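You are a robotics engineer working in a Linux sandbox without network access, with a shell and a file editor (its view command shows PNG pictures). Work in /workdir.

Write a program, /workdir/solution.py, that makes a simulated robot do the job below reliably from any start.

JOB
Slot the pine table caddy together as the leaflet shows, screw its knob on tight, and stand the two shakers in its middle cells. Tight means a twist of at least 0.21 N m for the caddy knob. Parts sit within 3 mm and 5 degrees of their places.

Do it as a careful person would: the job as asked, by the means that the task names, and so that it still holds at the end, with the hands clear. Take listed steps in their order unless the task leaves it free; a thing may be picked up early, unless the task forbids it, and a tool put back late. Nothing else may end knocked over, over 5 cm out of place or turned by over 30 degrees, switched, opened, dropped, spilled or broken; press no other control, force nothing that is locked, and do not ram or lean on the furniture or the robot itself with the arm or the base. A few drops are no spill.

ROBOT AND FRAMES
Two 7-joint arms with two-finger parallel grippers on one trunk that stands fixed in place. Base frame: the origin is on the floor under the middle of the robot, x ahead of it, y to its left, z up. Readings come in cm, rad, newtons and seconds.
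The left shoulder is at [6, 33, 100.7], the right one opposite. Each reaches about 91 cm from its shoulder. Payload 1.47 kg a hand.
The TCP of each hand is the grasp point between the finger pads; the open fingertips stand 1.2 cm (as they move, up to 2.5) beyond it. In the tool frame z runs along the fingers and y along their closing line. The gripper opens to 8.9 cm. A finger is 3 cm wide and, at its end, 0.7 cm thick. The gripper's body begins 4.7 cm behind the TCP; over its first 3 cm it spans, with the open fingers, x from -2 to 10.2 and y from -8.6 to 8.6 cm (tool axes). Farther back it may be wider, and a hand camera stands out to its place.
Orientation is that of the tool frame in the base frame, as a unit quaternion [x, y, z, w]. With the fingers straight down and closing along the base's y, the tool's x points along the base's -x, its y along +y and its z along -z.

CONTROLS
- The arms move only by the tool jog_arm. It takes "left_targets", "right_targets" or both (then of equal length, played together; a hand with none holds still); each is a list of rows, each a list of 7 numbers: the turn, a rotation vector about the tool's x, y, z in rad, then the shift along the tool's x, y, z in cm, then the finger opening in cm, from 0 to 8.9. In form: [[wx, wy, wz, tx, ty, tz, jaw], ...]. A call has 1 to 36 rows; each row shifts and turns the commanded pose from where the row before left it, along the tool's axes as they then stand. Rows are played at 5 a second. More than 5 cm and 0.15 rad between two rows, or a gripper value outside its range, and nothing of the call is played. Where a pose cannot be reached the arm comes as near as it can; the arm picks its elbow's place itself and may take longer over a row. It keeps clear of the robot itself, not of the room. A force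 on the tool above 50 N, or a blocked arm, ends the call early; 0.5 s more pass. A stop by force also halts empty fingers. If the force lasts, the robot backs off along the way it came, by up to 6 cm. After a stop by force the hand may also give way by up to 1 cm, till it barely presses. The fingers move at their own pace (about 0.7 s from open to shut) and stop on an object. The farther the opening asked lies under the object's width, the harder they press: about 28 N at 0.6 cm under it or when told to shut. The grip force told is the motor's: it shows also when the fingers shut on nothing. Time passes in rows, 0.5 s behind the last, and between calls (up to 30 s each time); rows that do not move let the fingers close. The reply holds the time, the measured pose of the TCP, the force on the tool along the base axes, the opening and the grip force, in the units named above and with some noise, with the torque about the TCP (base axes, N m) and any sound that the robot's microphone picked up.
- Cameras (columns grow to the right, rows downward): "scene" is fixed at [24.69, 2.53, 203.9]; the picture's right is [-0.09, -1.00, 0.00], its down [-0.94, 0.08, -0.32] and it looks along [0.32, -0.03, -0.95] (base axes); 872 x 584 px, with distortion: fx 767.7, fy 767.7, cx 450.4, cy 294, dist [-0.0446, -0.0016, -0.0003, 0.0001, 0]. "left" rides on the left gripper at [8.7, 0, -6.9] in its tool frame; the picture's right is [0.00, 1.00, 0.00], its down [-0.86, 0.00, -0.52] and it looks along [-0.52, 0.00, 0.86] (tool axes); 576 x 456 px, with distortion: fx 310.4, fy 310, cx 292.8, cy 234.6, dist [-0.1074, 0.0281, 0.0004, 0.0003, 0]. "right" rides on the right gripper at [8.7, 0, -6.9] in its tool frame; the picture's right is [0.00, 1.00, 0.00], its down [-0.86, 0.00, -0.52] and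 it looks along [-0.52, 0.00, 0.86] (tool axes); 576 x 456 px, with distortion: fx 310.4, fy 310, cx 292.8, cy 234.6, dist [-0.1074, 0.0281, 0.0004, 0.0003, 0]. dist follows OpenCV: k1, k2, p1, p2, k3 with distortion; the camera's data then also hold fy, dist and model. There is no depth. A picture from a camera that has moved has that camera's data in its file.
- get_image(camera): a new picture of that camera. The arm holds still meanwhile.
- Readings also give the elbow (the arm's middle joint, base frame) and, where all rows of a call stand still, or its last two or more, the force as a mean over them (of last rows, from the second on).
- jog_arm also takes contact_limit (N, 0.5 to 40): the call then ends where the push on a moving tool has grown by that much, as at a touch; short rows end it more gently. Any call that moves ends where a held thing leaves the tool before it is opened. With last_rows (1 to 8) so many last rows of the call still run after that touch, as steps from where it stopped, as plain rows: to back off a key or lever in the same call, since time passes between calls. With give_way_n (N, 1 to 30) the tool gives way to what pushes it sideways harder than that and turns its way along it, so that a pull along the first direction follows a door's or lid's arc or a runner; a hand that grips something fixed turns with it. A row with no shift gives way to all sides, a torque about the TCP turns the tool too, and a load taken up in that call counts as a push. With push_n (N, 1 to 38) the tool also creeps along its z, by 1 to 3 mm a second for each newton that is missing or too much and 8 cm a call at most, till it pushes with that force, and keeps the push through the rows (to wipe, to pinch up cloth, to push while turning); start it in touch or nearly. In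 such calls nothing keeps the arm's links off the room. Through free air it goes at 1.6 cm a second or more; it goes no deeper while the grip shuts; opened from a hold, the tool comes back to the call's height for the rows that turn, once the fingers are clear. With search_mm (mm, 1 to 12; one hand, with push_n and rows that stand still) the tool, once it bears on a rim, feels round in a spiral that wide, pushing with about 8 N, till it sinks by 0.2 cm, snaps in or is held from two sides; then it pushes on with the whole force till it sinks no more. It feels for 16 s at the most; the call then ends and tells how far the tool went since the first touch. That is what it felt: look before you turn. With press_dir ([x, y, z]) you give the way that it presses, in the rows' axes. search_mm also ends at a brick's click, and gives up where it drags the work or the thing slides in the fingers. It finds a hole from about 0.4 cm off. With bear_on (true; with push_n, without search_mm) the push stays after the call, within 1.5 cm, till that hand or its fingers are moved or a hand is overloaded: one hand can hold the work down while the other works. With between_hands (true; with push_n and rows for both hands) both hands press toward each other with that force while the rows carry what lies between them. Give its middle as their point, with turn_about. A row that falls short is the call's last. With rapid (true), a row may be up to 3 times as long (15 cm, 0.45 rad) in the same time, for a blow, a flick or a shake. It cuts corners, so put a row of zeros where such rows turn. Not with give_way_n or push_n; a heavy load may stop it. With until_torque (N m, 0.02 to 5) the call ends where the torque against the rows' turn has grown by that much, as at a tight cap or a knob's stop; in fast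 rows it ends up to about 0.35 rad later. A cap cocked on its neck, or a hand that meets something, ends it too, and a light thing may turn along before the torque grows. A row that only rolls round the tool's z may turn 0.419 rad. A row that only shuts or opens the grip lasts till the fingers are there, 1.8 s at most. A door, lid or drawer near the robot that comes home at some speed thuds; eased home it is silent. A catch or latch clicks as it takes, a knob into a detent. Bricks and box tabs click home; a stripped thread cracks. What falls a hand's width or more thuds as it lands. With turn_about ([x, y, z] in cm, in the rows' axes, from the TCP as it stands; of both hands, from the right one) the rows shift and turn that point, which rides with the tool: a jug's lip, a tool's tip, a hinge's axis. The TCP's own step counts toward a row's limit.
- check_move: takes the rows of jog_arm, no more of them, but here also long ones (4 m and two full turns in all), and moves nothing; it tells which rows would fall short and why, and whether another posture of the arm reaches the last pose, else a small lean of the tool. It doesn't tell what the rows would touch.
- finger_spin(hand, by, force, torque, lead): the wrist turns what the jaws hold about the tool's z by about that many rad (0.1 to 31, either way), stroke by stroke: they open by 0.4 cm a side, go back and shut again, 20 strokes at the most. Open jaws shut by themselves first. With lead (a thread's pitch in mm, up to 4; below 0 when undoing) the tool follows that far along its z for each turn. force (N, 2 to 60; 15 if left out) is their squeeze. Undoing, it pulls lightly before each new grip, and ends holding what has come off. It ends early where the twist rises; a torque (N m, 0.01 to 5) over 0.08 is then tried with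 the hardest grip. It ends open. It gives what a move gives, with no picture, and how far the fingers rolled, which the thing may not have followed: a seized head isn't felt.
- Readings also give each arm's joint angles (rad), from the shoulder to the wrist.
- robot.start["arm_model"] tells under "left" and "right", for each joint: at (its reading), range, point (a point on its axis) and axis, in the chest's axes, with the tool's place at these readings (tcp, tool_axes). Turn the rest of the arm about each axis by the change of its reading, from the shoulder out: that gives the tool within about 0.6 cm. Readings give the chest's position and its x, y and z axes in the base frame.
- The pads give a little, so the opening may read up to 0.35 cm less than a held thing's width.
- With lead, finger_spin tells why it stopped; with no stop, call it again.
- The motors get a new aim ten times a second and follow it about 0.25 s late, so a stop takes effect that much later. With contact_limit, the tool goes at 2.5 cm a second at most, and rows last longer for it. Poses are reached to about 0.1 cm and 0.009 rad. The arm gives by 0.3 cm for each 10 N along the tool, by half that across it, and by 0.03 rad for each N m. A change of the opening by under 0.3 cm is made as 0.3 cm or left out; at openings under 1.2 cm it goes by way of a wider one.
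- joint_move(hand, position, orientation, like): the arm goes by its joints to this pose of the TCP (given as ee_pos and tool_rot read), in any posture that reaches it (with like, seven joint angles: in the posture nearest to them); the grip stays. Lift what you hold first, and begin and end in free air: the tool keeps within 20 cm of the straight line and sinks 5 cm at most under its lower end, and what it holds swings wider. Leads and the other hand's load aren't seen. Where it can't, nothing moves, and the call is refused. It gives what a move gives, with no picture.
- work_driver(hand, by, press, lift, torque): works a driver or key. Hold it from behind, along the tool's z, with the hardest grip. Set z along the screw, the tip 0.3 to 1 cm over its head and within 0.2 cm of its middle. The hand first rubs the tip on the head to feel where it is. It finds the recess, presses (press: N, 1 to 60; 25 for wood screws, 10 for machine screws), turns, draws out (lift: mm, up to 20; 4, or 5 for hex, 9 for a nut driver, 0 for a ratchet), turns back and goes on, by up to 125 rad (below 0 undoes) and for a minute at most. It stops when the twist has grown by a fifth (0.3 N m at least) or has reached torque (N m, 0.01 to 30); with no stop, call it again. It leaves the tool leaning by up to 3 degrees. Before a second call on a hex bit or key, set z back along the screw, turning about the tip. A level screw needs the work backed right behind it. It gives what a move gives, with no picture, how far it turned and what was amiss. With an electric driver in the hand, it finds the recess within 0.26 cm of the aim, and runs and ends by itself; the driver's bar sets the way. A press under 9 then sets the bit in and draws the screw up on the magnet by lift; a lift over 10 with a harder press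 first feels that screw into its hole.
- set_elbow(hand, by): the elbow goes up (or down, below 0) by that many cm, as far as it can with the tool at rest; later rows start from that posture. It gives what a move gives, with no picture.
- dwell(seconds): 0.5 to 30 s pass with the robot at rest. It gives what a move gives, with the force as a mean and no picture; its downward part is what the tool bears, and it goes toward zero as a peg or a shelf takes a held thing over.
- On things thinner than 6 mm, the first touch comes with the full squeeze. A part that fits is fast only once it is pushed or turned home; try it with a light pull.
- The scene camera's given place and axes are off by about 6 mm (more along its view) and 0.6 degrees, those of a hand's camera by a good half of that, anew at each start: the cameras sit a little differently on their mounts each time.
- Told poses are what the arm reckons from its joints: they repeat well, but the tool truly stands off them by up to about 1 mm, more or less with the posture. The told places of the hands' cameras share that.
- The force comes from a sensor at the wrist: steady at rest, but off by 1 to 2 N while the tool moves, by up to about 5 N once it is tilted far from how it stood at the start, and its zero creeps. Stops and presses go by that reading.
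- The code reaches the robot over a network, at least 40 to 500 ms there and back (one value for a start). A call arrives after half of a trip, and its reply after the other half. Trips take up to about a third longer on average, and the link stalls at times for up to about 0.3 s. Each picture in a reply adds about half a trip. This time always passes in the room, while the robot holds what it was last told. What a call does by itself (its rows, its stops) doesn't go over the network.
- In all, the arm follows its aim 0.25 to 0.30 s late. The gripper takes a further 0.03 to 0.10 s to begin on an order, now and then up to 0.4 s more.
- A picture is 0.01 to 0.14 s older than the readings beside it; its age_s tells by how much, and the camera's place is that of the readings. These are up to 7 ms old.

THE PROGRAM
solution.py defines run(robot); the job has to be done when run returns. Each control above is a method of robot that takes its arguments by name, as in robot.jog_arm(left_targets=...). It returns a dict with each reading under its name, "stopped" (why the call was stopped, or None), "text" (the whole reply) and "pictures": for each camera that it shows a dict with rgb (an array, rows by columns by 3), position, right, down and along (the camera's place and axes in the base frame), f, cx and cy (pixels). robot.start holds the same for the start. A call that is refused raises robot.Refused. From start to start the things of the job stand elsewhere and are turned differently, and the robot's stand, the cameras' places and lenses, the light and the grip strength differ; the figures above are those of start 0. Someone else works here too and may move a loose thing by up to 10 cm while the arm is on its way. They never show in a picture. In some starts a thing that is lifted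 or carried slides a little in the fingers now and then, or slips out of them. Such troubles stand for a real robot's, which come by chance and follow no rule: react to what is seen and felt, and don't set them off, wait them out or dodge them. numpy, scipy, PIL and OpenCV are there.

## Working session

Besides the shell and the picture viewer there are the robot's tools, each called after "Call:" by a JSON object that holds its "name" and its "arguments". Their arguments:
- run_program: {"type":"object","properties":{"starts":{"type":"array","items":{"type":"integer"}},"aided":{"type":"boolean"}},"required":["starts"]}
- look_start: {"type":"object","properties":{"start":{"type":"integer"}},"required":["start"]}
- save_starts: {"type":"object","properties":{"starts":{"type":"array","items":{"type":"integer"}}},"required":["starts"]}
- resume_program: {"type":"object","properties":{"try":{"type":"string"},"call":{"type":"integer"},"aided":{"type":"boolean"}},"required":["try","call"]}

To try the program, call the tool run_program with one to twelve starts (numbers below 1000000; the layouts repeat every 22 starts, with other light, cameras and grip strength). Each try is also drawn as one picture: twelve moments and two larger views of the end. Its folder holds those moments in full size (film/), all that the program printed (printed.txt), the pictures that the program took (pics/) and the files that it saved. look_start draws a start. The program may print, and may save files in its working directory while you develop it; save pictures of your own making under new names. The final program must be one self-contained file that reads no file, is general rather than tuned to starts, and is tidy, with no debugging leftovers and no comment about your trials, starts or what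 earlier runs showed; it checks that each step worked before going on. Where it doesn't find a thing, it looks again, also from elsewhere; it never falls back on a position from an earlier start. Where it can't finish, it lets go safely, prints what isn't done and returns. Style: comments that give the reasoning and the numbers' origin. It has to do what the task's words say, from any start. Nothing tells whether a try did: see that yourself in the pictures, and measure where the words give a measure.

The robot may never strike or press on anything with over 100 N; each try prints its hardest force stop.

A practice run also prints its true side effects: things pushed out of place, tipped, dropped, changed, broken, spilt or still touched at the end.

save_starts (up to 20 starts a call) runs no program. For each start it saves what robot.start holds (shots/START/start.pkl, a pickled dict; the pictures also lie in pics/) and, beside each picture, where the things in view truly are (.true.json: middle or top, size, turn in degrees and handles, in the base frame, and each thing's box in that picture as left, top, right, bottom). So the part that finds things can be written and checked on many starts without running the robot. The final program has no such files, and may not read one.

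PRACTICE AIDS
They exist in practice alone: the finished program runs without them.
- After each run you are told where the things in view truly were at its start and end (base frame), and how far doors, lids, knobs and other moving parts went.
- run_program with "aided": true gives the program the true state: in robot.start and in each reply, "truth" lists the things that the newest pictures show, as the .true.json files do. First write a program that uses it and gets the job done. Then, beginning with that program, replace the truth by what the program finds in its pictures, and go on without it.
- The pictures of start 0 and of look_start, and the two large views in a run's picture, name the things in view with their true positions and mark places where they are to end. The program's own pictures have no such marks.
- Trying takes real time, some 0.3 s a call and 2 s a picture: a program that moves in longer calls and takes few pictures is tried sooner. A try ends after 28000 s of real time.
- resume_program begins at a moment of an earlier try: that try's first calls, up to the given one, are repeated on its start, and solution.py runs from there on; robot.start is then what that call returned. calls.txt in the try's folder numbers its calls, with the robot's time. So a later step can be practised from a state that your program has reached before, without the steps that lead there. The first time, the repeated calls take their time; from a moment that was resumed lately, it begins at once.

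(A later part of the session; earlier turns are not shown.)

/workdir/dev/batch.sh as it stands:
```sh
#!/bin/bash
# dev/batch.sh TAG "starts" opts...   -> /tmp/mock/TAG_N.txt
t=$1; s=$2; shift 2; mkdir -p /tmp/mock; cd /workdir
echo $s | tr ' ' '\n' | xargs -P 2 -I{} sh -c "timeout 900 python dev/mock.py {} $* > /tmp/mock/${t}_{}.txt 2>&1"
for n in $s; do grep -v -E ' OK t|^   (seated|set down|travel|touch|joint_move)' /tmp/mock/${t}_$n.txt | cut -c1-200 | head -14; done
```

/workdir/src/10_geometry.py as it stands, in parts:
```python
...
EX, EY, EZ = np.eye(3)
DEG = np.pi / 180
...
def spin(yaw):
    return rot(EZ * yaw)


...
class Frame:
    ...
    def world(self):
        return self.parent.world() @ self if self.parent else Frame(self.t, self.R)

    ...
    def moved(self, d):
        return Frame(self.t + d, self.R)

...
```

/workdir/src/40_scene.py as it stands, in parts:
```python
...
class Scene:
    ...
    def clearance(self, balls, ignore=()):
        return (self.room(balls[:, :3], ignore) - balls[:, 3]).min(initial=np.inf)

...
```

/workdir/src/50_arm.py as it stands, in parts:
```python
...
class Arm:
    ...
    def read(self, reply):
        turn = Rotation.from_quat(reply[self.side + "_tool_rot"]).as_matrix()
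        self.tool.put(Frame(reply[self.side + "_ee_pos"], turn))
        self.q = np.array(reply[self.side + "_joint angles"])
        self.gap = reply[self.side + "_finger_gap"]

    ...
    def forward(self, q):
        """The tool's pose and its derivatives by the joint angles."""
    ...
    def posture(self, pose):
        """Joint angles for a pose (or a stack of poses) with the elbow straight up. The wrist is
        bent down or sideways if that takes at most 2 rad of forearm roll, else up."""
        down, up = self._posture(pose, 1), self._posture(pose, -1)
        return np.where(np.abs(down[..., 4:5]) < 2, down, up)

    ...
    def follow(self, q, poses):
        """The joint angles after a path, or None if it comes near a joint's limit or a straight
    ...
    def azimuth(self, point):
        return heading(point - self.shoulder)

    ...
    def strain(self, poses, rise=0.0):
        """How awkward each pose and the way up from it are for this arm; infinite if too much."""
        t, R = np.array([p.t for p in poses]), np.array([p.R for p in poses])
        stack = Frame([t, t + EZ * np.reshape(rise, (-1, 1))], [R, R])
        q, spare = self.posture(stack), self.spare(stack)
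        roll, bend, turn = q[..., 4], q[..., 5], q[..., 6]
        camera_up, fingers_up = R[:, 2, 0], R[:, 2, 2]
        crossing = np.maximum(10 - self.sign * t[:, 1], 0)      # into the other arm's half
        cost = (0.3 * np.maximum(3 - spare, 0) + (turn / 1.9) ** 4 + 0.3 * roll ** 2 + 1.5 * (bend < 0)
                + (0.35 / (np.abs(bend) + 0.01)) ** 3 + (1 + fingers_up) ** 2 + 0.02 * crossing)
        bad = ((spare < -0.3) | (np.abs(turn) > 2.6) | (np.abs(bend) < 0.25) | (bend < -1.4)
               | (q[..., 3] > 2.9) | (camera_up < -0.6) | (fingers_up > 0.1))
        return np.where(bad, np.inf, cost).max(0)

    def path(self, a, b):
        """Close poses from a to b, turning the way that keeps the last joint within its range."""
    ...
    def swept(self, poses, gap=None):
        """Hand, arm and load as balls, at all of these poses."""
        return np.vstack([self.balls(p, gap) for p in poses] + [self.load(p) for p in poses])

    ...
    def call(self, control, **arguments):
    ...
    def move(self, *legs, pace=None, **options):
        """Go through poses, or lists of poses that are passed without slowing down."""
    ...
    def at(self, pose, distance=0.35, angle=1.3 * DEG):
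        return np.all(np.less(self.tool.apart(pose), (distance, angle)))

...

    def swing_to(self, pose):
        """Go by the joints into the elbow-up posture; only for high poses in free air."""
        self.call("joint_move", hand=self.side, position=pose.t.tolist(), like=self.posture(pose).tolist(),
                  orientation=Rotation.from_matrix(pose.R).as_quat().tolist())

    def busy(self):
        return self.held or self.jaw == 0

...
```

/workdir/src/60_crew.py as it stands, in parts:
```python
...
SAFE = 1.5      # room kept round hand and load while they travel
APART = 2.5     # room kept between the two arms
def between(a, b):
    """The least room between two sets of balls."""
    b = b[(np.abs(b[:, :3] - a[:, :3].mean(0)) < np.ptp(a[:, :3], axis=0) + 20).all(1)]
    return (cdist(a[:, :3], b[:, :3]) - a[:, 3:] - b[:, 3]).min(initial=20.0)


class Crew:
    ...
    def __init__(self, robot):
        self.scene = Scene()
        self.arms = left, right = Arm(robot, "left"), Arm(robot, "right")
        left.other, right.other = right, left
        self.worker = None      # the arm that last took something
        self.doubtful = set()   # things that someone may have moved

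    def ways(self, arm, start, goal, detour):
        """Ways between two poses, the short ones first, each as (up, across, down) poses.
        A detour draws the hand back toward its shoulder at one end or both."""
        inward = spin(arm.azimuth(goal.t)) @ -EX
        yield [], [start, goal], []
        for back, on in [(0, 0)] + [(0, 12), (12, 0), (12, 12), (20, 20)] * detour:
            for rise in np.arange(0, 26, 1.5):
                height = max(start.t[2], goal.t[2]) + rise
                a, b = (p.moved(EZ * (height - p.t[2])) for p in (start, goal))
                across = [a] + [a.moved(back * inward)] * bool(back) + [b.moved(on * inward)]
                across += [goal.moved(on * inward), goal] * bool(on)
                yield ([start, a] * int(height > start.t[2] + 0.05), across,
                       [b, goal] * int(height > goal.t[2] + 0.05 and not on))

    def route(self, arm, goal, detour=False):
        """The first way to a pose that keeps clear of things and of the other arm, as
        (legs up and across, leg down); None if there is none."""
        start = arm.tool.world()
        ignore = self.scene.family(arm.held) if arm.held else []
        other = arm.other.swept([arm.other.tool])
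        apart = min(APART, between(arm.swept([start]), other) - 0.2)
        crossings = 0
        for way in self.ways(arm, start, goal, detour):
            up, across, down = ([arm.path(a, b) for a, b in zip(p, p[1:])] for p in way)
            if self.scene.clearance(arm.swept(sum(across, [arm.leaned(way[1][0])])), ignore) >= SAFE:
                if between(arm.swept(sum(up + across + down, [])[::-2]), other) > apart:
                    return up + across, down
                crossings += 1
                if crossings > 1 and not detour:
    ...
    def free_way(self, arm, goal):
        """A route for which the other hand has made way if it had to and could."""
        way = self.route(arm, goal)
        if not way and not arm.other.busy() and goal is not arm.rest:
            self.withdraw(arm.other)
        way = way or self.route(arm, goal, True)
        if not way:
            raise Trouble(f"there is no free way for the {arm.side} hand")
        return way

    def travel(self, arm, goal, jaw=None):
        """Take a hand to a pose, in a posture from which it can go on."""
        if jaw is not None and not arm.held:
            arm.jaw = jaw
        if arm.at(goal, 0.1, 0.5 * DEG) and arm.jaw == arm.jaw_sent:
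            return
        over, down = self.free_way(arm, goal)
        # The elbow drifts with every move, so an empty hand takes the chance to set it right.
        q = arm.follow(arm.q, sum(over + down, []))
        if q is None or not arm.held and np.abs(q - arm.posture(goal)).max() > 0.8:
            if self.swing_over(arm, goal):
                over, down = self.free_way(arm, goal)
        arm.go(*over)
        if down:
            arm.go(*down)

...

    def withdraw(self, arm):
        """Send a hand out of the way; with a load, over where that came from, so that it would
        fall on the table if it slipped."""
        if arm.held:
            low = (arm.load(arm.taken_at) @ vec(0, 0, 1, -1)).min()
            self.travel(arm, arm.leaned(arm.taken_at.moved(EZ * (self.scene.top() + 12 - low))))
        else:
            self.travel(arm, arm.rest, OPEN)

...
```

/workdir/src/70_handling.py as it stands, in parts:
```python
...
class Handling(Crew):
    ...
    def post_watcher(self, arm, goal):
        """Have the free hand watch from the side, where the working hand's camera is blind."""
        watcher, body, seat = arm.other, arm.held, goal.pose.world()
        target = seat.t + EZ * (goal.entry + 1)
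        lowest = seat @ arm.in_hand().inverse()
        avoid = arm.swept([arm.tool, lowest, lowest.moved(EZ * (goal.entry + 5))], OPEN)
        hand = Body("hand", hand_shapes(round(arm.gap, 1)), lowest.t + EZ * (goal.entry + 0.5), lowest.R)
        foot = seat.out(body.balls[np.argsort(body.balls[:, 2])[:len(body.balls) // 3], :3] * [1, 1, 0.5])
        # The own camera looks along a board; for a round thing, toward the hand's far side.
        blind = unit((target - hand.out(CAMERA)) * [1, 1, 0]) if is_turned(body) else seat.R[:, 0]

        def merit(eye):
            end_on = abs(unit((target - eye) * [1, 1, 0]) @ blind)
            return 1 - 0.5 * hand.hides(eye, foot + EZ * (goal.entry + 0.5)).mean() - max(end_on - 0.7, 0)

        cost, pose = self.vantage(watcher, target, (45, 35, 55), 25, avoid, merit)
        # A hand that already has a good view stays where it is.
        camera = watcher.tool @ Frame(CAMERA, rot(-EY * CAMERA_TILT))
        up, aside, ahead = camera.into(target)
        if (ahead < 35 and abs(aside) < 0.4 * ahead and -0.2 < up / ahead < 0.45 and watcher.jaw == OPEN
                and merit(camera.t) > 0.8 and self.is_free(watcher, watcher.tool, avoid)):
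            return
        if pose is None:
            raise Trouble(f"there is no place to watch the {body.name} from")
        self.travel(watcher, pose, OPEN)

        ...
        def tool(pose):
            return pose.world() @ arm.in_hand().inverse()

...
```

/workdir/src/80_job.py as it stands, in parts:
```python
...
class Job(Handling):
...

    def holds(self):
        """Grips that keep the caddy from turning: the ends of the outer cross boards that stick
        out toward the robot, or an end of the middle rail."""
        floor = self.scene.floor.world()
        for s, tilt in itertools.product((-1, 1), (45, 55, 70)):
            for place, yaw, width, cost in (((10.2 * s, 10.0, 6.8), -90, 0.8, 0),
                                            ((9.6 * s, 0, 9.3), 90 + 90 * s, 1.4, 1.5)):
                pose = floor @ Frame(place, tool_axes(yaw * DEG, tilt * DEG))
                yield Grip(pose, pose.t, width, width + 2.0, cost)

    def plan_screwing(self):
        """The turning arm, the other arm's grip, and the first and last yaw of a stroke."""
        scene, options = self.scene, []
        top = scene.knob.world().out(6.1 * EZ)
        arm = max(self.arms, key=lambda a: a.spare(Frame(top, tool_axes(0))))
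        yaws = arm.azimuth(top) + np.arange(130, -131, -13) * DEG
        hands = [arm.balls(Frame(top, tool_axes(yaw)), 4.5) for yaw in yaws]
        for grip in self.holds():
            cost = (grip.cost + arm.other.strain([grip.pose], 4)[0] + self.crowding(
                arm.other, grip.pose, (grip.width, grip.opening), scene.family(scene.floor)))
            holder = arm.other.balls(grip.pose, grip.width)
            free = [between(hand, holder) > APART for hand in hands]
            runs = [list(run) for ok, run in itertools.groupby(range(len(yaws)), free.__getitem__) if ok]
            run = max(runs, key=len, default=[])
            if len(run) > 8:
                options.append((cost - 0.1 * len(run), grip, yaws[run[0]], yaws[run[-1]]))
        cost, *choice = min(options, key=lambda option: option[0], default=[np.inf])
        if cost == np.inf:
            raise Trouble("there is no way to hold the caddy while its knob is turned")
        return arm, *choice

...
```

```bash
cd /workdir; python - <<'E'
p='src/50_arm.py'; s=open(p).read()
s=s.replace("0.3 * roll ** 2 + 1.5 * (bend < 0)","0.25 * roll ** 2 + 3 * (bend < 0)")
open(p,'w').write(s)
p='src/70_handling.py'; s=open(p).read()
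s=s.replace("(45, 35, 55), 25, avoid, merit","(45, 35, 55, 27), 25, avoid, merit")
open(p,'w').write(s)
p='src/60_crew.py'; s=open(p).read()
s=s.replace('''        way = self.route(arm, goal)
        if not way and not arm.other.busy() and goal is not arm.rest:
            self.withdraw(arm.other)
        way = way or self.route(arm, goal, True)
''','''        way = self.route(arm, goal)
        if not way and self.make_way(arm.other):
            way = self.route(arm, goal)
        way = way or self.route(arm, goal, True)
''')
s=s.replace('''    def travel(self, arm, goal, jaw=None):''','''    def make_way(self, arm):
        """Withdraw a hand unless it is busy or is itself being waited for."""
        if arm.busy() or self.making_way:
            return False
        self.making_way = True
        try:
            self.withdraw(arm)
        finally:
            self.making_way = False
        return True

    def travel(self, arm, goal, jaw=None):''')
s=s.replace('''        self.doubtful = set()   #''','''        self.making_way = False
        self.doubtful = set()   #''')
a=s.index('        inward = spin(arm.azimuth(goal.t)) @ -EX\n        ends ='); b=s.index('    def withdraw(self')
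s=s[:a]+'''        inward = spin(arm.azimuth(goal.t)) @ -EX
        ends = [high.moved(back * inward) for back in (0, 5, -5, 12)]
        rise = arm.path(arm.tool.world(), start)
        first = arm.follow(arm.q, rise)
        first = arm.q if first is None else first
        for end, cost in zip(ends, arm.strain(ends)):
            postures = np.linspace(first, arm.posture(end), 11)
            poses = [arm.forward(q)[0] for q in postures]
            if cost == np.inf or scene.clearance(arm.swept(poses[1:]), ignore) < SAFE + 1:
                continue
            near = between(arm.swept(rise + poses), arm.other.swept([arm.other.tool])) < APART + 1
            if near and not self.make_way(arm.other):
                continue
            if not arm.at(start, 1, 5 * DEG):
                arm.move(rise)
            # A swing that would dip too far to be allowed is made in two halves.
            dip = min(start.t[2], end.t[2]) - min(pose.t[2] for pose in poses)
            with contextlib.suppress(Refusal):
                if dip > 4:
                    arm.swing_to(poses[5], postures[5])
                arm.swing_to(end)
                return True
        return False

'''+s[b:]
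open(p,'w').write(s)
p='src/50_arm.py'; s=open(p).read()
s=s.replace('''    def swing_to(self, pose):
        """Go by the joints into the elbow-up posture; only for high poses in free air."""
        self.call("joint_move", hand=self.side, position=pose.t.tolist(), like=self.posture(pose).tolist(),
''','''    def swing_to(self, pose, like=None):
        """Go by the joints, as a rule into the elbow-up posture; only for poses in free air."""
        like = self.posture(pose) if like is None else like
        self.call("joint_move", hand=self.side, position=pose.t.tolist(), like=like.tolist(),
''')
open(p,'w').write(s)
p='src/80_job.py'; s=open(p).read()
s=s.replace('''    def holds(self):
        """Grips that keep the caddy from turning: the ends of the outer cross boards that stick
        out toward the robot, or an end of the middle rail."""
        floor = self.scene.floor.world()
        for s, tilt in itertools.product((-1, 1), (45, 55, 70)):
''','''    def holds(self, arm):
        """Grips on an arm's own side that keep the caddy from turning: the end of the outer cross
        board that sticks out toward the robot, or the end of the middle rail."""
        floor, s = self.scene.floor.world(), arm.sign
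        for tilt in (45, 55, 70):
''').replace("for grip in self.holds():","for grip in self.holds(arm.other):").replace("90 + 90 * s, 1.4, 1.5)","90 + 90 * s, 1.4, 0.5)")
open(p,'w').write(s)
E
dev/batch.sh a "0 1 2 3 4 5 6 7 8 9 10 11"
```

```text
Still running in the background as job /tmp/bash_jobs.1000/7fd77a87a858 (pid 4139).
```

```bash
cat /tmp/bash_jobs.1000/7fd77a87a858/stdout; ps aux | grep mock.py | head -5 | cut -c1-150; tail -qn1 /tmp/mock/a_*.txt | cut -c1-150
```

```text
agent     4146  0.0  0.0   3660  2404 ?        S    11:10   0:00 xargs -P 2 -I{} sh -c timeout 900 python dev/mock.py {}  > /tmp/mock/a_{}.txt 2>&1
agent     4170  0.0  0.1   5260  4224 ?        S    11:15   0:00 sh -c timeout 900 python dev/mock.py 7  > /tmp/mock/a_7.txt 2>&1
agent     4171  0.0  0.0   7696  3236 ?        S    11:15   0:00 timeout 900 python dev/mock.py 7
agent     4304  0.0  0.0   4320  2644 ?        S    11:25   0:00 grep mock.py
0 END torque 0.31 t 610 jm 6 in caddy 10 [array([-0.01,  3.53,  1.4 ]), array([-0.  , -3.55,  1.4 ])]
1 END torque 0.32 t 619 jm 6 in caddy 10 [array([ 0.02, -3.54,  1.4 ]), array([-0.01,  3.56,  1.4 ])]
10 END torque 0.00 t 223 jm 3 in caddy 2 [array([-42.46,   5.83,  -1.2 ]), array([23.07, -2.69,  0.  ])]
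11 END torque 0.31 t 604 jm 6 in caddy 10 [array([-0.03,  3.54,  1.4 ]), array([ 0.02, -3.53,  1.4 ])]
2 END torque 0.31 t 624 jm 5 in caddy 10 [array([0.01, 3.54, 1.4 ]), array([ 0.  , -3.53,  1.4 ])]
3 END torque 0.00 t 373 jm 3 in caddy 7 [array([-35.95,  11.73,  -1.2 ]), array([39.64, -5.73, -0.  ])]
4 END torque 0.00 t 355 jm 10 in caddy 0 [array([ 10.7, -14.1,   0. ]), array([ 34.1, -13.9,   0. ])]
5 END torque 0.31 t 974 jm 8 in caddy 10 [array([ 0.01, -3.6 ,  1.4 ]), array([-0.02,  3.53,  1.4 ])]
6 END torque 0.31 t 601 jm 4 in caddy 10 [array([-0.03,  3.54,  1.4 ]), array([ 0.01, -3.54,  1.4 ])]
7 screw the knob tight OK t 670 calls 388 pics 136 cpu 124 
8 END torque 0.32 t 585 jm 5 in caddy 10 [array([0.01, 3.55, 1.4 ]), array([ 0.01, -3.55,  1.4 ])]
9 END torque 0.31 t 619 jm 6 in caddy 10 [array([-0.01, -3.58,  1.4 ]), array([-0.02,  3.52,  1.4 ])]
```

```bash
cd /workdir; pkill -INT -f "mock.py 7"; sleep 2; tail -22 /tmp/mock/a_7.txt | grep File | cut -c1-120; for n in 0 1 2 3 4 5 6 7 8 9 10 11; do echo "-- $n"; grep -v -E ' OK t|^   (seated|set down|travel|touch|joint_move)|END|File|^  ' /tmp/mock/a_$n.txt | cut -c1-140 | uniq -c| head -8;  grep '!!' /tmp/mock/a_$n.txt | head -4 | cut -c1-150; done
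```

```text
  File "/workdir/src/80_job.py", line 73, in put_aside
  File "/workdir/src/70_handling.py", line 201, in set_down
  File "/workdir/src/70_handling.py", line 134, in take
  File "/workdir/src/60_crew.py", line 235, in take_stock
  File "/workdir/src/60_crew.py", line 213, in locate
  File "/workdir/src/40_scene.py", line 203, in find
  File "/workdir/src/30_vision.py", line 320, in search
-- 0
-- 1
      1 screw the knob tight: the right hand didn't arrive: fell short
   !! call 213 SHORT ('right', (np.float64(9.314373107549427), np.float64(0.7975954787578337)), array([ 1.46,  0.2 , -0.72,  2.45,  3.05,  0.6 , -3.05
   !! call 216 SHORT ('right', (np.float64(0.0011863201536174246), np.float64(0.03767351660802878)), array([ 0.54, -0.15,  0.21,  2.3 ,  3.01,  0.14, 
-- 2
-- 3
      5 put the knob on the post: there is no free way for the left hand
      1 3 put the knob on the post FAILED t 358 calls 197 pics 66 cpu 48 
-- 4
      5 find the parts: the pepper shaker is nowhere to be seen
      1 4 find the parts FAILED t 350 calls 190 pics 90 cpu 132 
-- 5
      1 stand shaker 2 in its cell: the salt shaker sits 0.5 cm off its place
      4 stand shaker 2 in its cell: the salt shaker couldn't be taken
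      1 5 stand shaker 2 in its cell FAILED t 969 calls 546 pics 185 cpu 123 
-- 6
-- 7
      4 stand shaker 1 in its cell: the salt shaker couldn't be taken
      1 Traceback (most recent call last):
      1 KeyboardInterrupt
-- 8
-- 9
-- 10
      5 slot in cross board 1: the cross board is out of reach
      1 10 slot in cross board 1 FAILED t 218 calls 118 pics 41 cpu 37 
-- 11
```

```bash
cd /workdir; wc -l src/*.py; ls dev; ls runs | tail -20
```

```text
     8 src/00_head.py
   320 src/10_geometry.py
   151 src/20_parts.py
   354 src/30_vision.py
   219 src/40_scene.py
   288 src/50_arm.py
   268 src/60_crew.py
   369 src/70_handling.py
   300 src/80_job.py
  2277 total
am12.py
batch.sh
build.sh
cal005.pkl
cam0.py
data.py
e1.py
e2.py
e3.py
e4.py
e5.py
e6.py
e7.py
ikfit.py
lib0.py
mock.py
mont.py
replay.py
summ.py
t1.py
t2.py
t3.py
t4.py
t5.py
tr.sh
vis.py
wrap.py
005_start9
006_start12
007_start12
008_start12
009_start12
010_start12
011_start12
012_start12
013_start12
014_start12
015_start0
015_start1
015_start12
015_start3
015_start7
015_start9
016_start0
016_start1
016_start12
016_start7
```

```bash
cd /workdir; cat src/00_head.py src/10_geometry.py src/20_parts.py
```

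```text
"""Slots the pine table caddy together, screws its knob tight and stands the shakers in it.

The hand cameras find the parts by matching measured 3-D shapes to the edges and colours in
their pictures. For each part the program picks the arm and grip that suit both where it is and
where it goes, lines it up while the other hand's camera watches from the side, lowers it by
feel, and measures in fresh pictures that it sits in its place. After a slip or a surprise it
looks over the table again and repeats the step. Lengths are in cm, angles in rad.
"""
import collections
import contextlib
import functools
import itertools

import cv2
import numpy as np
from scipy.spatial import cKDTree
from scipy.spatial.distance import cdist
from scipy.spatial.transform import Rotation

EX, EY, EZ = np.eye(3)
DEG = np.pi / 180
norm = np.linalg.norm


class Trouble(Exception):
    """A step did not work out; the text says what was seen or felt."""


# ---------------------------------------------------------------- poses

def vec(*v):
    return np.array(v, float)


def unit(v):
    return v / np.maximum(norm(v, axis=-1, keepdims=True), 1e-12)


def rot(w):
    """Rotation matrix of a rotation vector."""
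    return cv2.Rodrigues(np.array(w, float))[0]


def rotvec(R):
    return Rotation.from_matrix(R).as_rotvec()


def spin(yaw):
    return rot(EZ * yaw)


def wrap(angle, period=2 * np.pi):
    return (angle + period / 2) % period - period / 2


def dot(a, b):
    return (a * b).sum(-1)


def square_to(v, axis):
    """The direction of the part of v that is square to an axis."""
    return unit(v - axis * dot(v, axis)[..., None])


def heading(v):
    return np.arctan2(v[..., 1], v[..., 0])


def angle_about(axis, a, b):
    return np.arctan2(dot(axis, np.cross(a, b)), dot(a, b))


def angle_between(a, b):
    return np.arctan2(norm(np.cross(a, b)), np.dot(a, b))


def swing(a, b):
    """The smallest rotation that takes direction a to direction b."""
    return rot(unit(np.cross(a, b)) * angle_between(a, b))


def tool_axes(yaw, tilt=0.0):
    """Fingers down, camera toward `yaw`, then the fingers swung by `tilt` toward `yaw`."""
    return spin(yaw) @ rot(-EY * tilt) @ np.diag([1.0, -1.0, -1.0])


class Frame:
    """A rigid pose, given in its parent's axes (the base frame if it has none)."""

    pivot = np.zeros(3)     # the point, in its own axes, about which it is turned

    def __init__(self, t=(0, 0, 0), R=np.eye(3), parent=None):
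        self.t, self.R, self.parent = np.array(t, float), np.array(R, float), parent

    def __matmul__(self, other):
        return Frame(self.t + self.R @ other.t, self.R @ other.R)

    def inverse(self):
        return Frame(-self.R.T @ self.t, self.R.T)

    def world(self):
        return self.parent.world() @ self if self.parent else Frame(self.t, self.R)

    def chain(self):
        return [self] + (self.parent.chain() if self.parent else [])

    def put(self, pose, parent=None):
        """Take the given base-frame pose, and from now on ride with `parent`."""
        own = parent.world().inverse() @ pose if parent else pose
        self.t, self.R, self.parent = own.t.copy(), own.R.copy(), parent

    def nudge(self, d):
        """Shift by d[:3] and turn by d[3:], both in the frame's own axes."""
        pivot = self.out(self.pivot + d[:3])
        self.R = self.R @ rot(d[3:])
        self.t = pivot - self.R @ self.pivot

    def moved(self, d):
        return Frame(self.t + d, self.R)

    def toward(self, other, s):
        """The pose a share s of the way to the other."""
        return Frame(self.t + s * (other.t - self.t), self.R @ rot(s * rotvec(self.R.T @ other.R)))

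    def apart(self, other):
        """Distance and angle to another pose."""
        cosine = (np.trace(self.R.T @ other.R) - 1) / 2
        return norm(other.t - self.t), np.arccos(np.clip(cosine, -1, 1))

    def offset_from(self, other):
        """The nudge that takes the other pose to this one."""
        return np.r_[other.into(self.out(self.pivot)) - self.pivot, rotvec(other.R.T @ self.R)]

    def out(self, p):
        return np.asarray(p) @ self.R.T + self.t

    def into(self, p):
        return (np.asarray(p) - self.t) @ self.R

    def carry(self, balls):
        """Balls (x, y, z, radius) given in this frame, in the parent's axes."""
        return np.c_[self.out(balls[:, :3]), balls[:, 3]]


# ---------------------------------------------------------------- shapes

def rectangle(x0, x1, y0, y1):
    return [(x0, y0), (x1, y0), (x1, y1), (x0, y1)]


def circle(radius, x=0.0, y=0.0, n=24):
    return [(x + radius * np.cos(a), y + radius * np.sin(a))
            for a in np.arange(n) * 2 * np.pi / n]


def along_line(a, b, spacing, trim=0.0):
    """Evenly spread points from a to b, kept `trim` from the ends, and their direction."""
    length = norm(b - a)
    n = max(1, int(round((length - 2 * trim) / spacing)))
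    s = (np.arange(n) + 0.5) / n * max(length - 2 * trim, 0) + min(trim, length / 2)
    d = (b - a) / length
    return a + s[:, None] * d, np.tile(d, (n, 1))


def box_distance(box, points):
    """Distance to a thing's bounding box, below zero inside."""
    d = np.maximum(box.low - points, points - box.high)
    return norm(np.maximum(d, 0), axis=-1) + np.minimum(d.max(-1), 0)


class Prism:
    """An outline drawn out from `lo` to `hi` along one axis.

    `pieces` are convex outlines that together fill it; they give the solid. `holes` are
    outlines cut into the `hi` face.
    """

    def __init__(self, outline, axis, lo, hi, pieces=None, holes=()):
        self.axis, self.others = axis, [i for i in range(3) if i != axis]
        lines = []
        for loop, levels in [(outline, (lo, hi))] + [(h, (hi,)) for h in holes]:
            for a, b in zip(loop, loop[1:] + loop[:1]):
                lines += [(self._point(a, w), self._point(b, w)) for w in levels]
                if len(levels) == 2:
                    lines.append((self._point(a, lo), self._point(a, hi)))
        # Short edges get closer samples: notches alone fix a board along its length.
        samples = [along_line(a, b, 0.2 if norm(b - a) < 3.5 else 0.5, 0.12)
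                   for a, b in lines]
        self.points, self.tangents = (np.vstack(s) for s in zip(*samples))
        self.solids = [self._planes(np.array(p, float), lo, hi) for p in pieces or [outline]]
        corners = np.array([self._point(p, w) for p in outline for w in (lo, hi)])
        self.low, self.high = corners.min(0), corners.max(0)
        _, kept = np.unique(np.rint(self.points / 0.8), axis=0, return_index=True)
        self.balls = np.c_[self.points[kept], np.zeros(len(kept))]

    def _point(self, p, w):
        return np.insert(np.array(p, float), self.axis, w)

    def _planes(self, loop, lo, hi):
        side = np.roll(loop, -1, 0) - loop
        normal = unit(side[:, ::-1] * [1, -1])
        normal *= np.sign(((loop - loop.mean(0)) * normal).sum(1))[:, None]
        up = np.eye(3)[self.axis]
        return (np.vstack([np.insert(normal, self.axis, 0, axis=1), up, -up]),
                np.r_[(normal * loop).sum(1), hi, -lo])

    def edges(self, eye):
        return self.points, self.tangents

    def hides(self, eye, points):
        """Whether the solid lies between the eye and each point."""
        hidden = np.zeros(len(points), bool)
        for normals, offsets in self.solids:
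            # The solid is shrunk by 0.15 mm so that it doesn't hide its own edges.
            room = offsets - 0.015 - normals @ eye
            rate = (points - eye) @ normals.T
            s = room / np.where(np.abs(rate) < 1e-9, 1e-9, rate)
            enter = np.where(rate <= -1e-9, s, 0).max(1)
            leave = np.where(rate > -1e-9, s, 1).min(1)
            hidden |= enter < leave
        return hidden

    def distance(self, points):
        return box_distance(self, points)


def block(x0, x1, y0, y1, z0, z1):
    return Prism(rectangle(x0, x1, y0, y1), 2, z0, z1)


class Turned:
    """A body of revolution about z: (height, radius) pairs, and rings that show as edges."""

    def __init__(self, profile, rings=()):
        self.h, self.r = np.array(profile, float).T
        self.rings = rings
        self.low = vec(-self.r.max(), -self.r.max(), self.h[0])
        self.high = vec(self.r.max(), self.r.max(), self.h[-1])
        h = np.linspace(self.h[0] + 0.6 * self.r[0], self.h[-1] - 0.6 * self.r[-1], 8)
        self.balls = np.c_[0 * h, 0 * h, h, self.radius(h)]

    def radius(self, h):
        return np.interp(h, self.h, self.r)

    def band(self, h0, h1):
        """Points all round between two heights, with their outward directions."""
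        h = np.repeat(np.linspace(h0, h1, 5), 16)
        out = np.tile(np.c_[circle(1, n=16), np.zeros(16)], (5, 1))
        slope = (self.radius(h + 0.04) - self.radius(h - 0.04)) / 0.08
        return (out * self.radius(h)[:, None] + EZ * h[:, None], unit(out - EZ * slope[:, None]))

    def edges(self, eye):
        points, tangents = [np.zeros((0, 3))], [np.zeros((0, 3))]
        for h, r in self.rings:
            ring = np.array(circle(1, n=max(10, int(r * 28))))
            points.append(np.c_[r * ring, np.full(len(ring), h)])
            tangents.append(np.c_[-ring[:, 1], ring[:, 0], np.zeros(len(ring))])
        # The outline is where the line of sight grazes the surface.
        h = np.arange(self.h[0] + 0.1, self.h[-1], 0.2)
        r, slope = self.radius(h), (self.radius(h + 0.04) - self.radius(h - 0.04)) / 0.08
        c = (r + slope * (eye[2] - h)) / max(np.hypot(*eye[:2]), 1e-6)
        h, r, slope, c = (v[np.abs(c) < 0.95] for v in (h, r, slope, c))
        for side in (1, -1):
            a = heading(eye) + side * np.arccos(c)
            p = np.c_[r * np.cos(a), r * np.sin(a), h]
            points.append(p)
            tangents.append(unit(np.cross(np.c_[np.cos(a), np.sin(a), -slope], p - eye)))
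        return np.vstack(points), np.vstack(tangents)

    def hides(self, eye, points):
        # Test each ray where it is nearest to the axis, and in slices along the axis.
        d = points - eye
        levels = np.linspace(self.h[0] + 0.05, self.h[-1] - 0.05, 24)
        nearest = -(d[:, :2] @ eye[:2]) / np.maximum((d[:, :2] ** 2).sum(1), 1e-9)
        s = np.c_[nearest, (levels - eye[2]) / np.where(np.abs(d[:, 2:]) < 1e-6, 1e-6, d[:, 2:])]
        p = eye + np.clip(s, 0, 1)[..., None] * d[:, None]
        return (self.distance(p) < -0.04).any(1)

    def distance(self, points):
        h = points[..., 2]
        side = np.hypot(points[..., 0], points[..., 1]) - self.radius(h)
        end = np.maximum(self.h[0] - h, h - self.h[-1])
        return (np.hypot(np.maximum(side, 0), np.maximum(end, 0))
                + np.minimum(np.maximum(side, end), 0))


class Body(Frame):
    """A thing in the room: its shapes and where it is believed to be."""

    def __init__(self, name, shapes, t=(0, 0, 0), R=np.eye(3), parent=None, patches=()):
        super().__init__(t, R, parent)
        self.name, self.shapes = name, shapes
        self.patches = patches      # (colour, points, normals) on its surface
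        self.low = np.min([s.low for s in shapes], 0)
        self.high = np.max([s.high for s in shapes], 0)
        self.pivot = (shapes[0].low + shapes[0].high) / 2
        self.balls = np.vstack([s.balls for s in shapes])   # its rough form, for keeping clear
        self.home = None            # where it belongs in the thing that it rides with
        self.play = np.zeros(6)     # how far it can move about there
        self.tipped = False         # whether it may rest at a slant

    def middle(self):
        return self.world().out(self.pivot)

    def top(self):
        return (self.world().carry(self.balls) @ vec(0, 0, 1, 1)).max()

    def hides(self, eye, points):
        pose = self.world()
        eye, points = pose.into(eye), pose.into(points)
        # Only rays that pass through the bounding box need the exact test.
        d = points - eye
        d = np.where(np.abs(d) < 1e-9, 1e-9, d)
        a, b = (self.low - eye) / d, (self.high - eye) / d
        near = np.maximum(np.minimum(a, b).max(1), 0) < np.minimum(np.maximum(a, b).min(1), 1)
        hidden = np.zeros(len(points), bool)
        if near.any():
            hidden[near] = np.any([s.hides(eye, points[near]) for s in self.shapes], 0)
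        return hidden

    def distance(self, points):
        """Distance to the body; beyond 8 cm only that to its bounding box."""
        points = self.world().into(points)
        distance = box_distance(self, points)
        near = distance < 8
        if near.any():
            distance[near] = np.min([s.distance(points[near]) for s in self.shapes], 0)
        return distance


# ---------------------------------------------------------------- the kit, measured (cm)

FLOOR_THICK, POST_TOP = 1.4, 10.1
RAIL_AT = 6.8                       # side rails' distance from the floor's long axis
CROSS_AT = (-10.2, -3.4, 3.4, 10.2)  # cross boards' places along that axis
NOTCH, CHAMFER, TAB = 0.95, 0.25, 1.0
MAT_THICK = 1.2
SHAKER_HEIGHT, KNOB_HEIGHT = 9.6, 7.2


def comb(length, notches, width, edge, root, corner):
    """The convex teeth of one notched edge of a board, from height `root` to `edge`."""
    way = np.sign(edge - root)
    ends = [-length / 2] + [x + s * width / 2 for x in notches for s in (-1, 1)] + [length / 2]
    teeth = []
    for a, b in zip(ends[::2], ends[1::2]):
        ca, cb = (corner if abs(x) == length / 2 else CHAMFER for x in (a, b))
        tooth = [(a, root), (a, edge - way * ca), (a + ca, edge),
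                 (b - cb, edge), (b, edge - way * cb), (b, root)]
        teeth.append(list(dict.fromkeys(tooth)))
    return teeth


def board_shape(length, thick, lower, upper):
    """A board on edge (x along it, z up) from the teeth of its lower and upper edges."""
    bottom, top = sum(lower, []), sum(upper, [])
    z0, z1 = bottom[0][1], top[0][1]
    if bottom[0][0] > -length / 2:
        bottom = [(-length / 2, z0)] + bottom + [(length / 2, z0)]
    else:
        bottom = bottom[1:-1]
    deep = [[(x, z + 0.1 * way * (z == root)) for x, z in tooth]
            for teeth, way, root in ((lower, 1, z0), (upper, -1, z1)) for tooth in teeth]
    web = [rectangle(-length / 2, length / 2, z0, z1)]
    return Prism(bottom + top[-2:0:-1], 1, -thick / 2, thick / 2, web + deep)


def tab(x):
    return [(x + dx, z) for dx, z in [(-1.45, TAB), (-1.45, CHAMFER), (CHAMFER - 1.45, 0),
                                      (1.45 - CHAMFER, 0), (1.45, CHAMFER), (1.45, TAB)]]


# Each part's origin is the middle of its underside.
SIDE_RAIL = [board_shape(24, 0.8, [tab(-6.8), tab(6.8)],
                         comb(24, CROSS_AT, NOTCH, 5.6, 3.3, 0.45))]
CROSS_BOARD = [board_shape(17, 0.8, comb(17, (-RAIL_AT, RAIL_AT), NOTCH, 0, 2.3, 0),
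                           comb(17, (0,), 1.55, 6.0, 3.0, 0.45))]
MIDDLE_RAIL = [board_shape(24, 1.4, comb(24, CROSS_AT, NOTCH, 0, 3.0, 0),
                           comb(24, (), 0, 7.2, 5.0, 0.45)),
               Turned([(7.1, 0.0), (7.2, 0.0)], [(7.2, 0.4)])]
FLOOR = [Prism(rectangle(-12, 12, -8.5, 8.5), 2, 0, FLOOR_THICK,
               holes=[rectangle(x - 1.525, x + 1.525, y - NOTCH / 2, y + NOTCH / 2)
                      for x in (-6.8, 6.8) for y in (-RAIL_AT, RAIL_AT)]),
         Turned([(FLOOR_THICK, 0.3), (POST_TOP, 0.3)])]
MAT = [block(-16.5, 16.5, -36, 36, -MAT_THICK, 0)]    # origin in its top
SHAKER = [Turned([(0, 1.83), (0.3, 1.98), (4.9, 1.95), (8.0, 1.7), (9.05, 1.74), (9.6, 1.2)],
                 [(0, 1.83), (7.95, 1.72), (9.05, 1.74), (9.6, 1.2)])]
KNOB = [Turned([(0, 1.17), (1.8, 1.17), (1.81, 0.87), (3.5, 0.78), (4.5, 1.33), (5.8, 1.57),
                (6.7, 1.38), (7.2, 0.82)], [(0, 1.17), (1.8, 1.17), (7.2, 0.82)])]
RACK_BASE = 0.5

# Play as standard deviations (cm, rad): slots are 1.5 to 2 mm wider than the boards.
RACK_PLAY = vec(0.15, 0.05, 0.02, 1 * DEG, 0.1 * DEG, 0.3 * DEG)
JOINT_PLAY = vec(0.04, 0.04, 0.02, 0.7 * DEG, 0.1 * DEG, 0.2 * DEG)


def flat_patch(colour, xs, ys, zs, normal):
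    points = np.array(list(itertools.product(xs, ys, zs)), float)
    return colour, points, np.tile(normal, (len(points), 1))


def new_floor():
    slots = [x + d for x in (-6.8, 6.8) for d in (-0.8, 0, 0.8)]
    return Body("caddy floor", FLOOR, patches=[
        flat_patch("wood", (-11, -4, 4, 11), (-7.8, -3, 3, 7.8), [FLOOR_THICK], EZ),
        flat_patch("dark", slots, (-RAIL_AT, RAIL_AT), [FLOOR_THICK], EZ)])


def new_board(name, shapes):
    length, half, height = shapes[0].high
    xs = [s * x for x in (1.6, 2.4, 4.6, 5.6, 8.0, 9.0) for s in (-1, 1) if x < length - 0.4]
    faces = [flat_patch("wood", xs, [0], [height], EZ)]
    faces += [flat_patch("wood", xs, [s * half], (2, height - 1), s * EY) for s in (-1, 1)]
    return Body(name, shapes, patches=[("wood", *(np.vstack([f[k] for f in faces]) for k in (1, 2)))])


def new_rack(name, length, width, boards):
    """A rack with its boards, given as (name, shapes, place across the rack)."""
    shapes = [block(-length / 2, length / 2, -width / 2, width / 2, 0, RACK_BASE)]
    for _, board, y in boards:
        for s in (-1, 1):
            rib = y + s * (board[0].high[1] + 0.3)
            shapes.append(block(-length / 2, length / 2, rib - 0.2, rib + 0.2, RACK_BASE, 2.1))
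    between = [(a[2] + b[2]) / 2 for a, b in zip(boards, boards[1:])]
    rack = Body(name, shapes, patches=[flat_patch("grey", (-4, -2, 0, 2, 4), between, [RACK_BASE], EZ)])
    parts = [new_board(part, board) for part, board, _ in boards]
    for part, (_, _, y) in zip(parts, boards):
        part.home, part.play = Frame((0, y, RACK_BASE)), RACK_PLAY
        part.put(part.home, rack)
    return rack, parts


def new_shaker(name, colour):
    lid = flat_patch("grey", (-0.9, 0, 0.9), (-0.2, 0.2), [SHAKER_HEIGHT], EZ)
    cap = (np.vstack(pair) for pair in zip(lid[1:], SHAKER[0].band(8.6, 9.5)))
    return Body(name, SHAKER, patches=[(colour, *SHAKER[0].band(1.5, 7)), ("grey", *cap)])


def new_knob():
    return Body("knob", KNOB, patches=[("brass", *KNOB[0].band(0.3, 1.5)),
                                       ("red", *KNOB[0].band(3.8, 6.9))])


OPEN = 8.9


def fingertip(gap):
    """How far the tips stand beyond the TCP: they swing on 5.5 cm links, from 1.2 to 2.5 cm."""
    return np.sqrt(5.5 ** 2 - (gap / 2 - 0.85) ** 2) - 3.0


@functools.lru_cache(None)
def hand_shapes(gap):
    """What a hand hides in pictures (tool frame), a little too large."""
    tip = fingertip(gap)
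    shapes = [block(-3.9, 3.9, -5.2, 5.2, -27, -6.0)]
    for s in (1, -1):
        finger = rectangle(0, 0.9, tip - 4.3, tip + 0.1)
        link = [(0, tip - 2.6), (1.6, tip - 2.6), (5.6 - gap / 2.6, -7), (-gap / 4, -7)]
        shapes += [Prism([(s * (gap / 2 + y), z) for y, z in outline], 0, -half, half)
                   for outline, half in ((finger, 1.6), (link, 1.5))]
    return shapes


@functools.lru_cache(None)
def hand_balls(gap):
    """A hand as balls (x, y, z, radius) in its tool frame: palm, housing, camera and fingers."""
    tip = fingertip(gap)
    balls = [(0, y, -6.7, 2.0) for y in (-2, 0, 2)] + [(0, y, -9, 2.0) for y in (-3.3, 3.3)]
    balls += [(0, 0, z, 4.3) for z in (-12, -15.5, -19, -22.5)]
    balls += [(9.4, 0, -8.1, 2.4), (6.5, 0, -11, 1.8)]
    for s in (1, -1):
        for back in np.arange(5) * 0.7:
            r = 0.38 + 0.06 * back
            balls += [(x, s * (gap / 2 + r), tip - 0.35 - back, r)
                      for x in np.linspace(r - 1.55, 1.55 - r, 4)]
        for y, back, r in ((1.1, 4.3, 1.1), (1.9, 5.4, 1.4), (2.7, 6.6, 1.5)):
            balls += [(x, s * (gap / 2 + y), tip - back, r) for x in (-0.5, 0.5)]
    return np.array(balls)
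```

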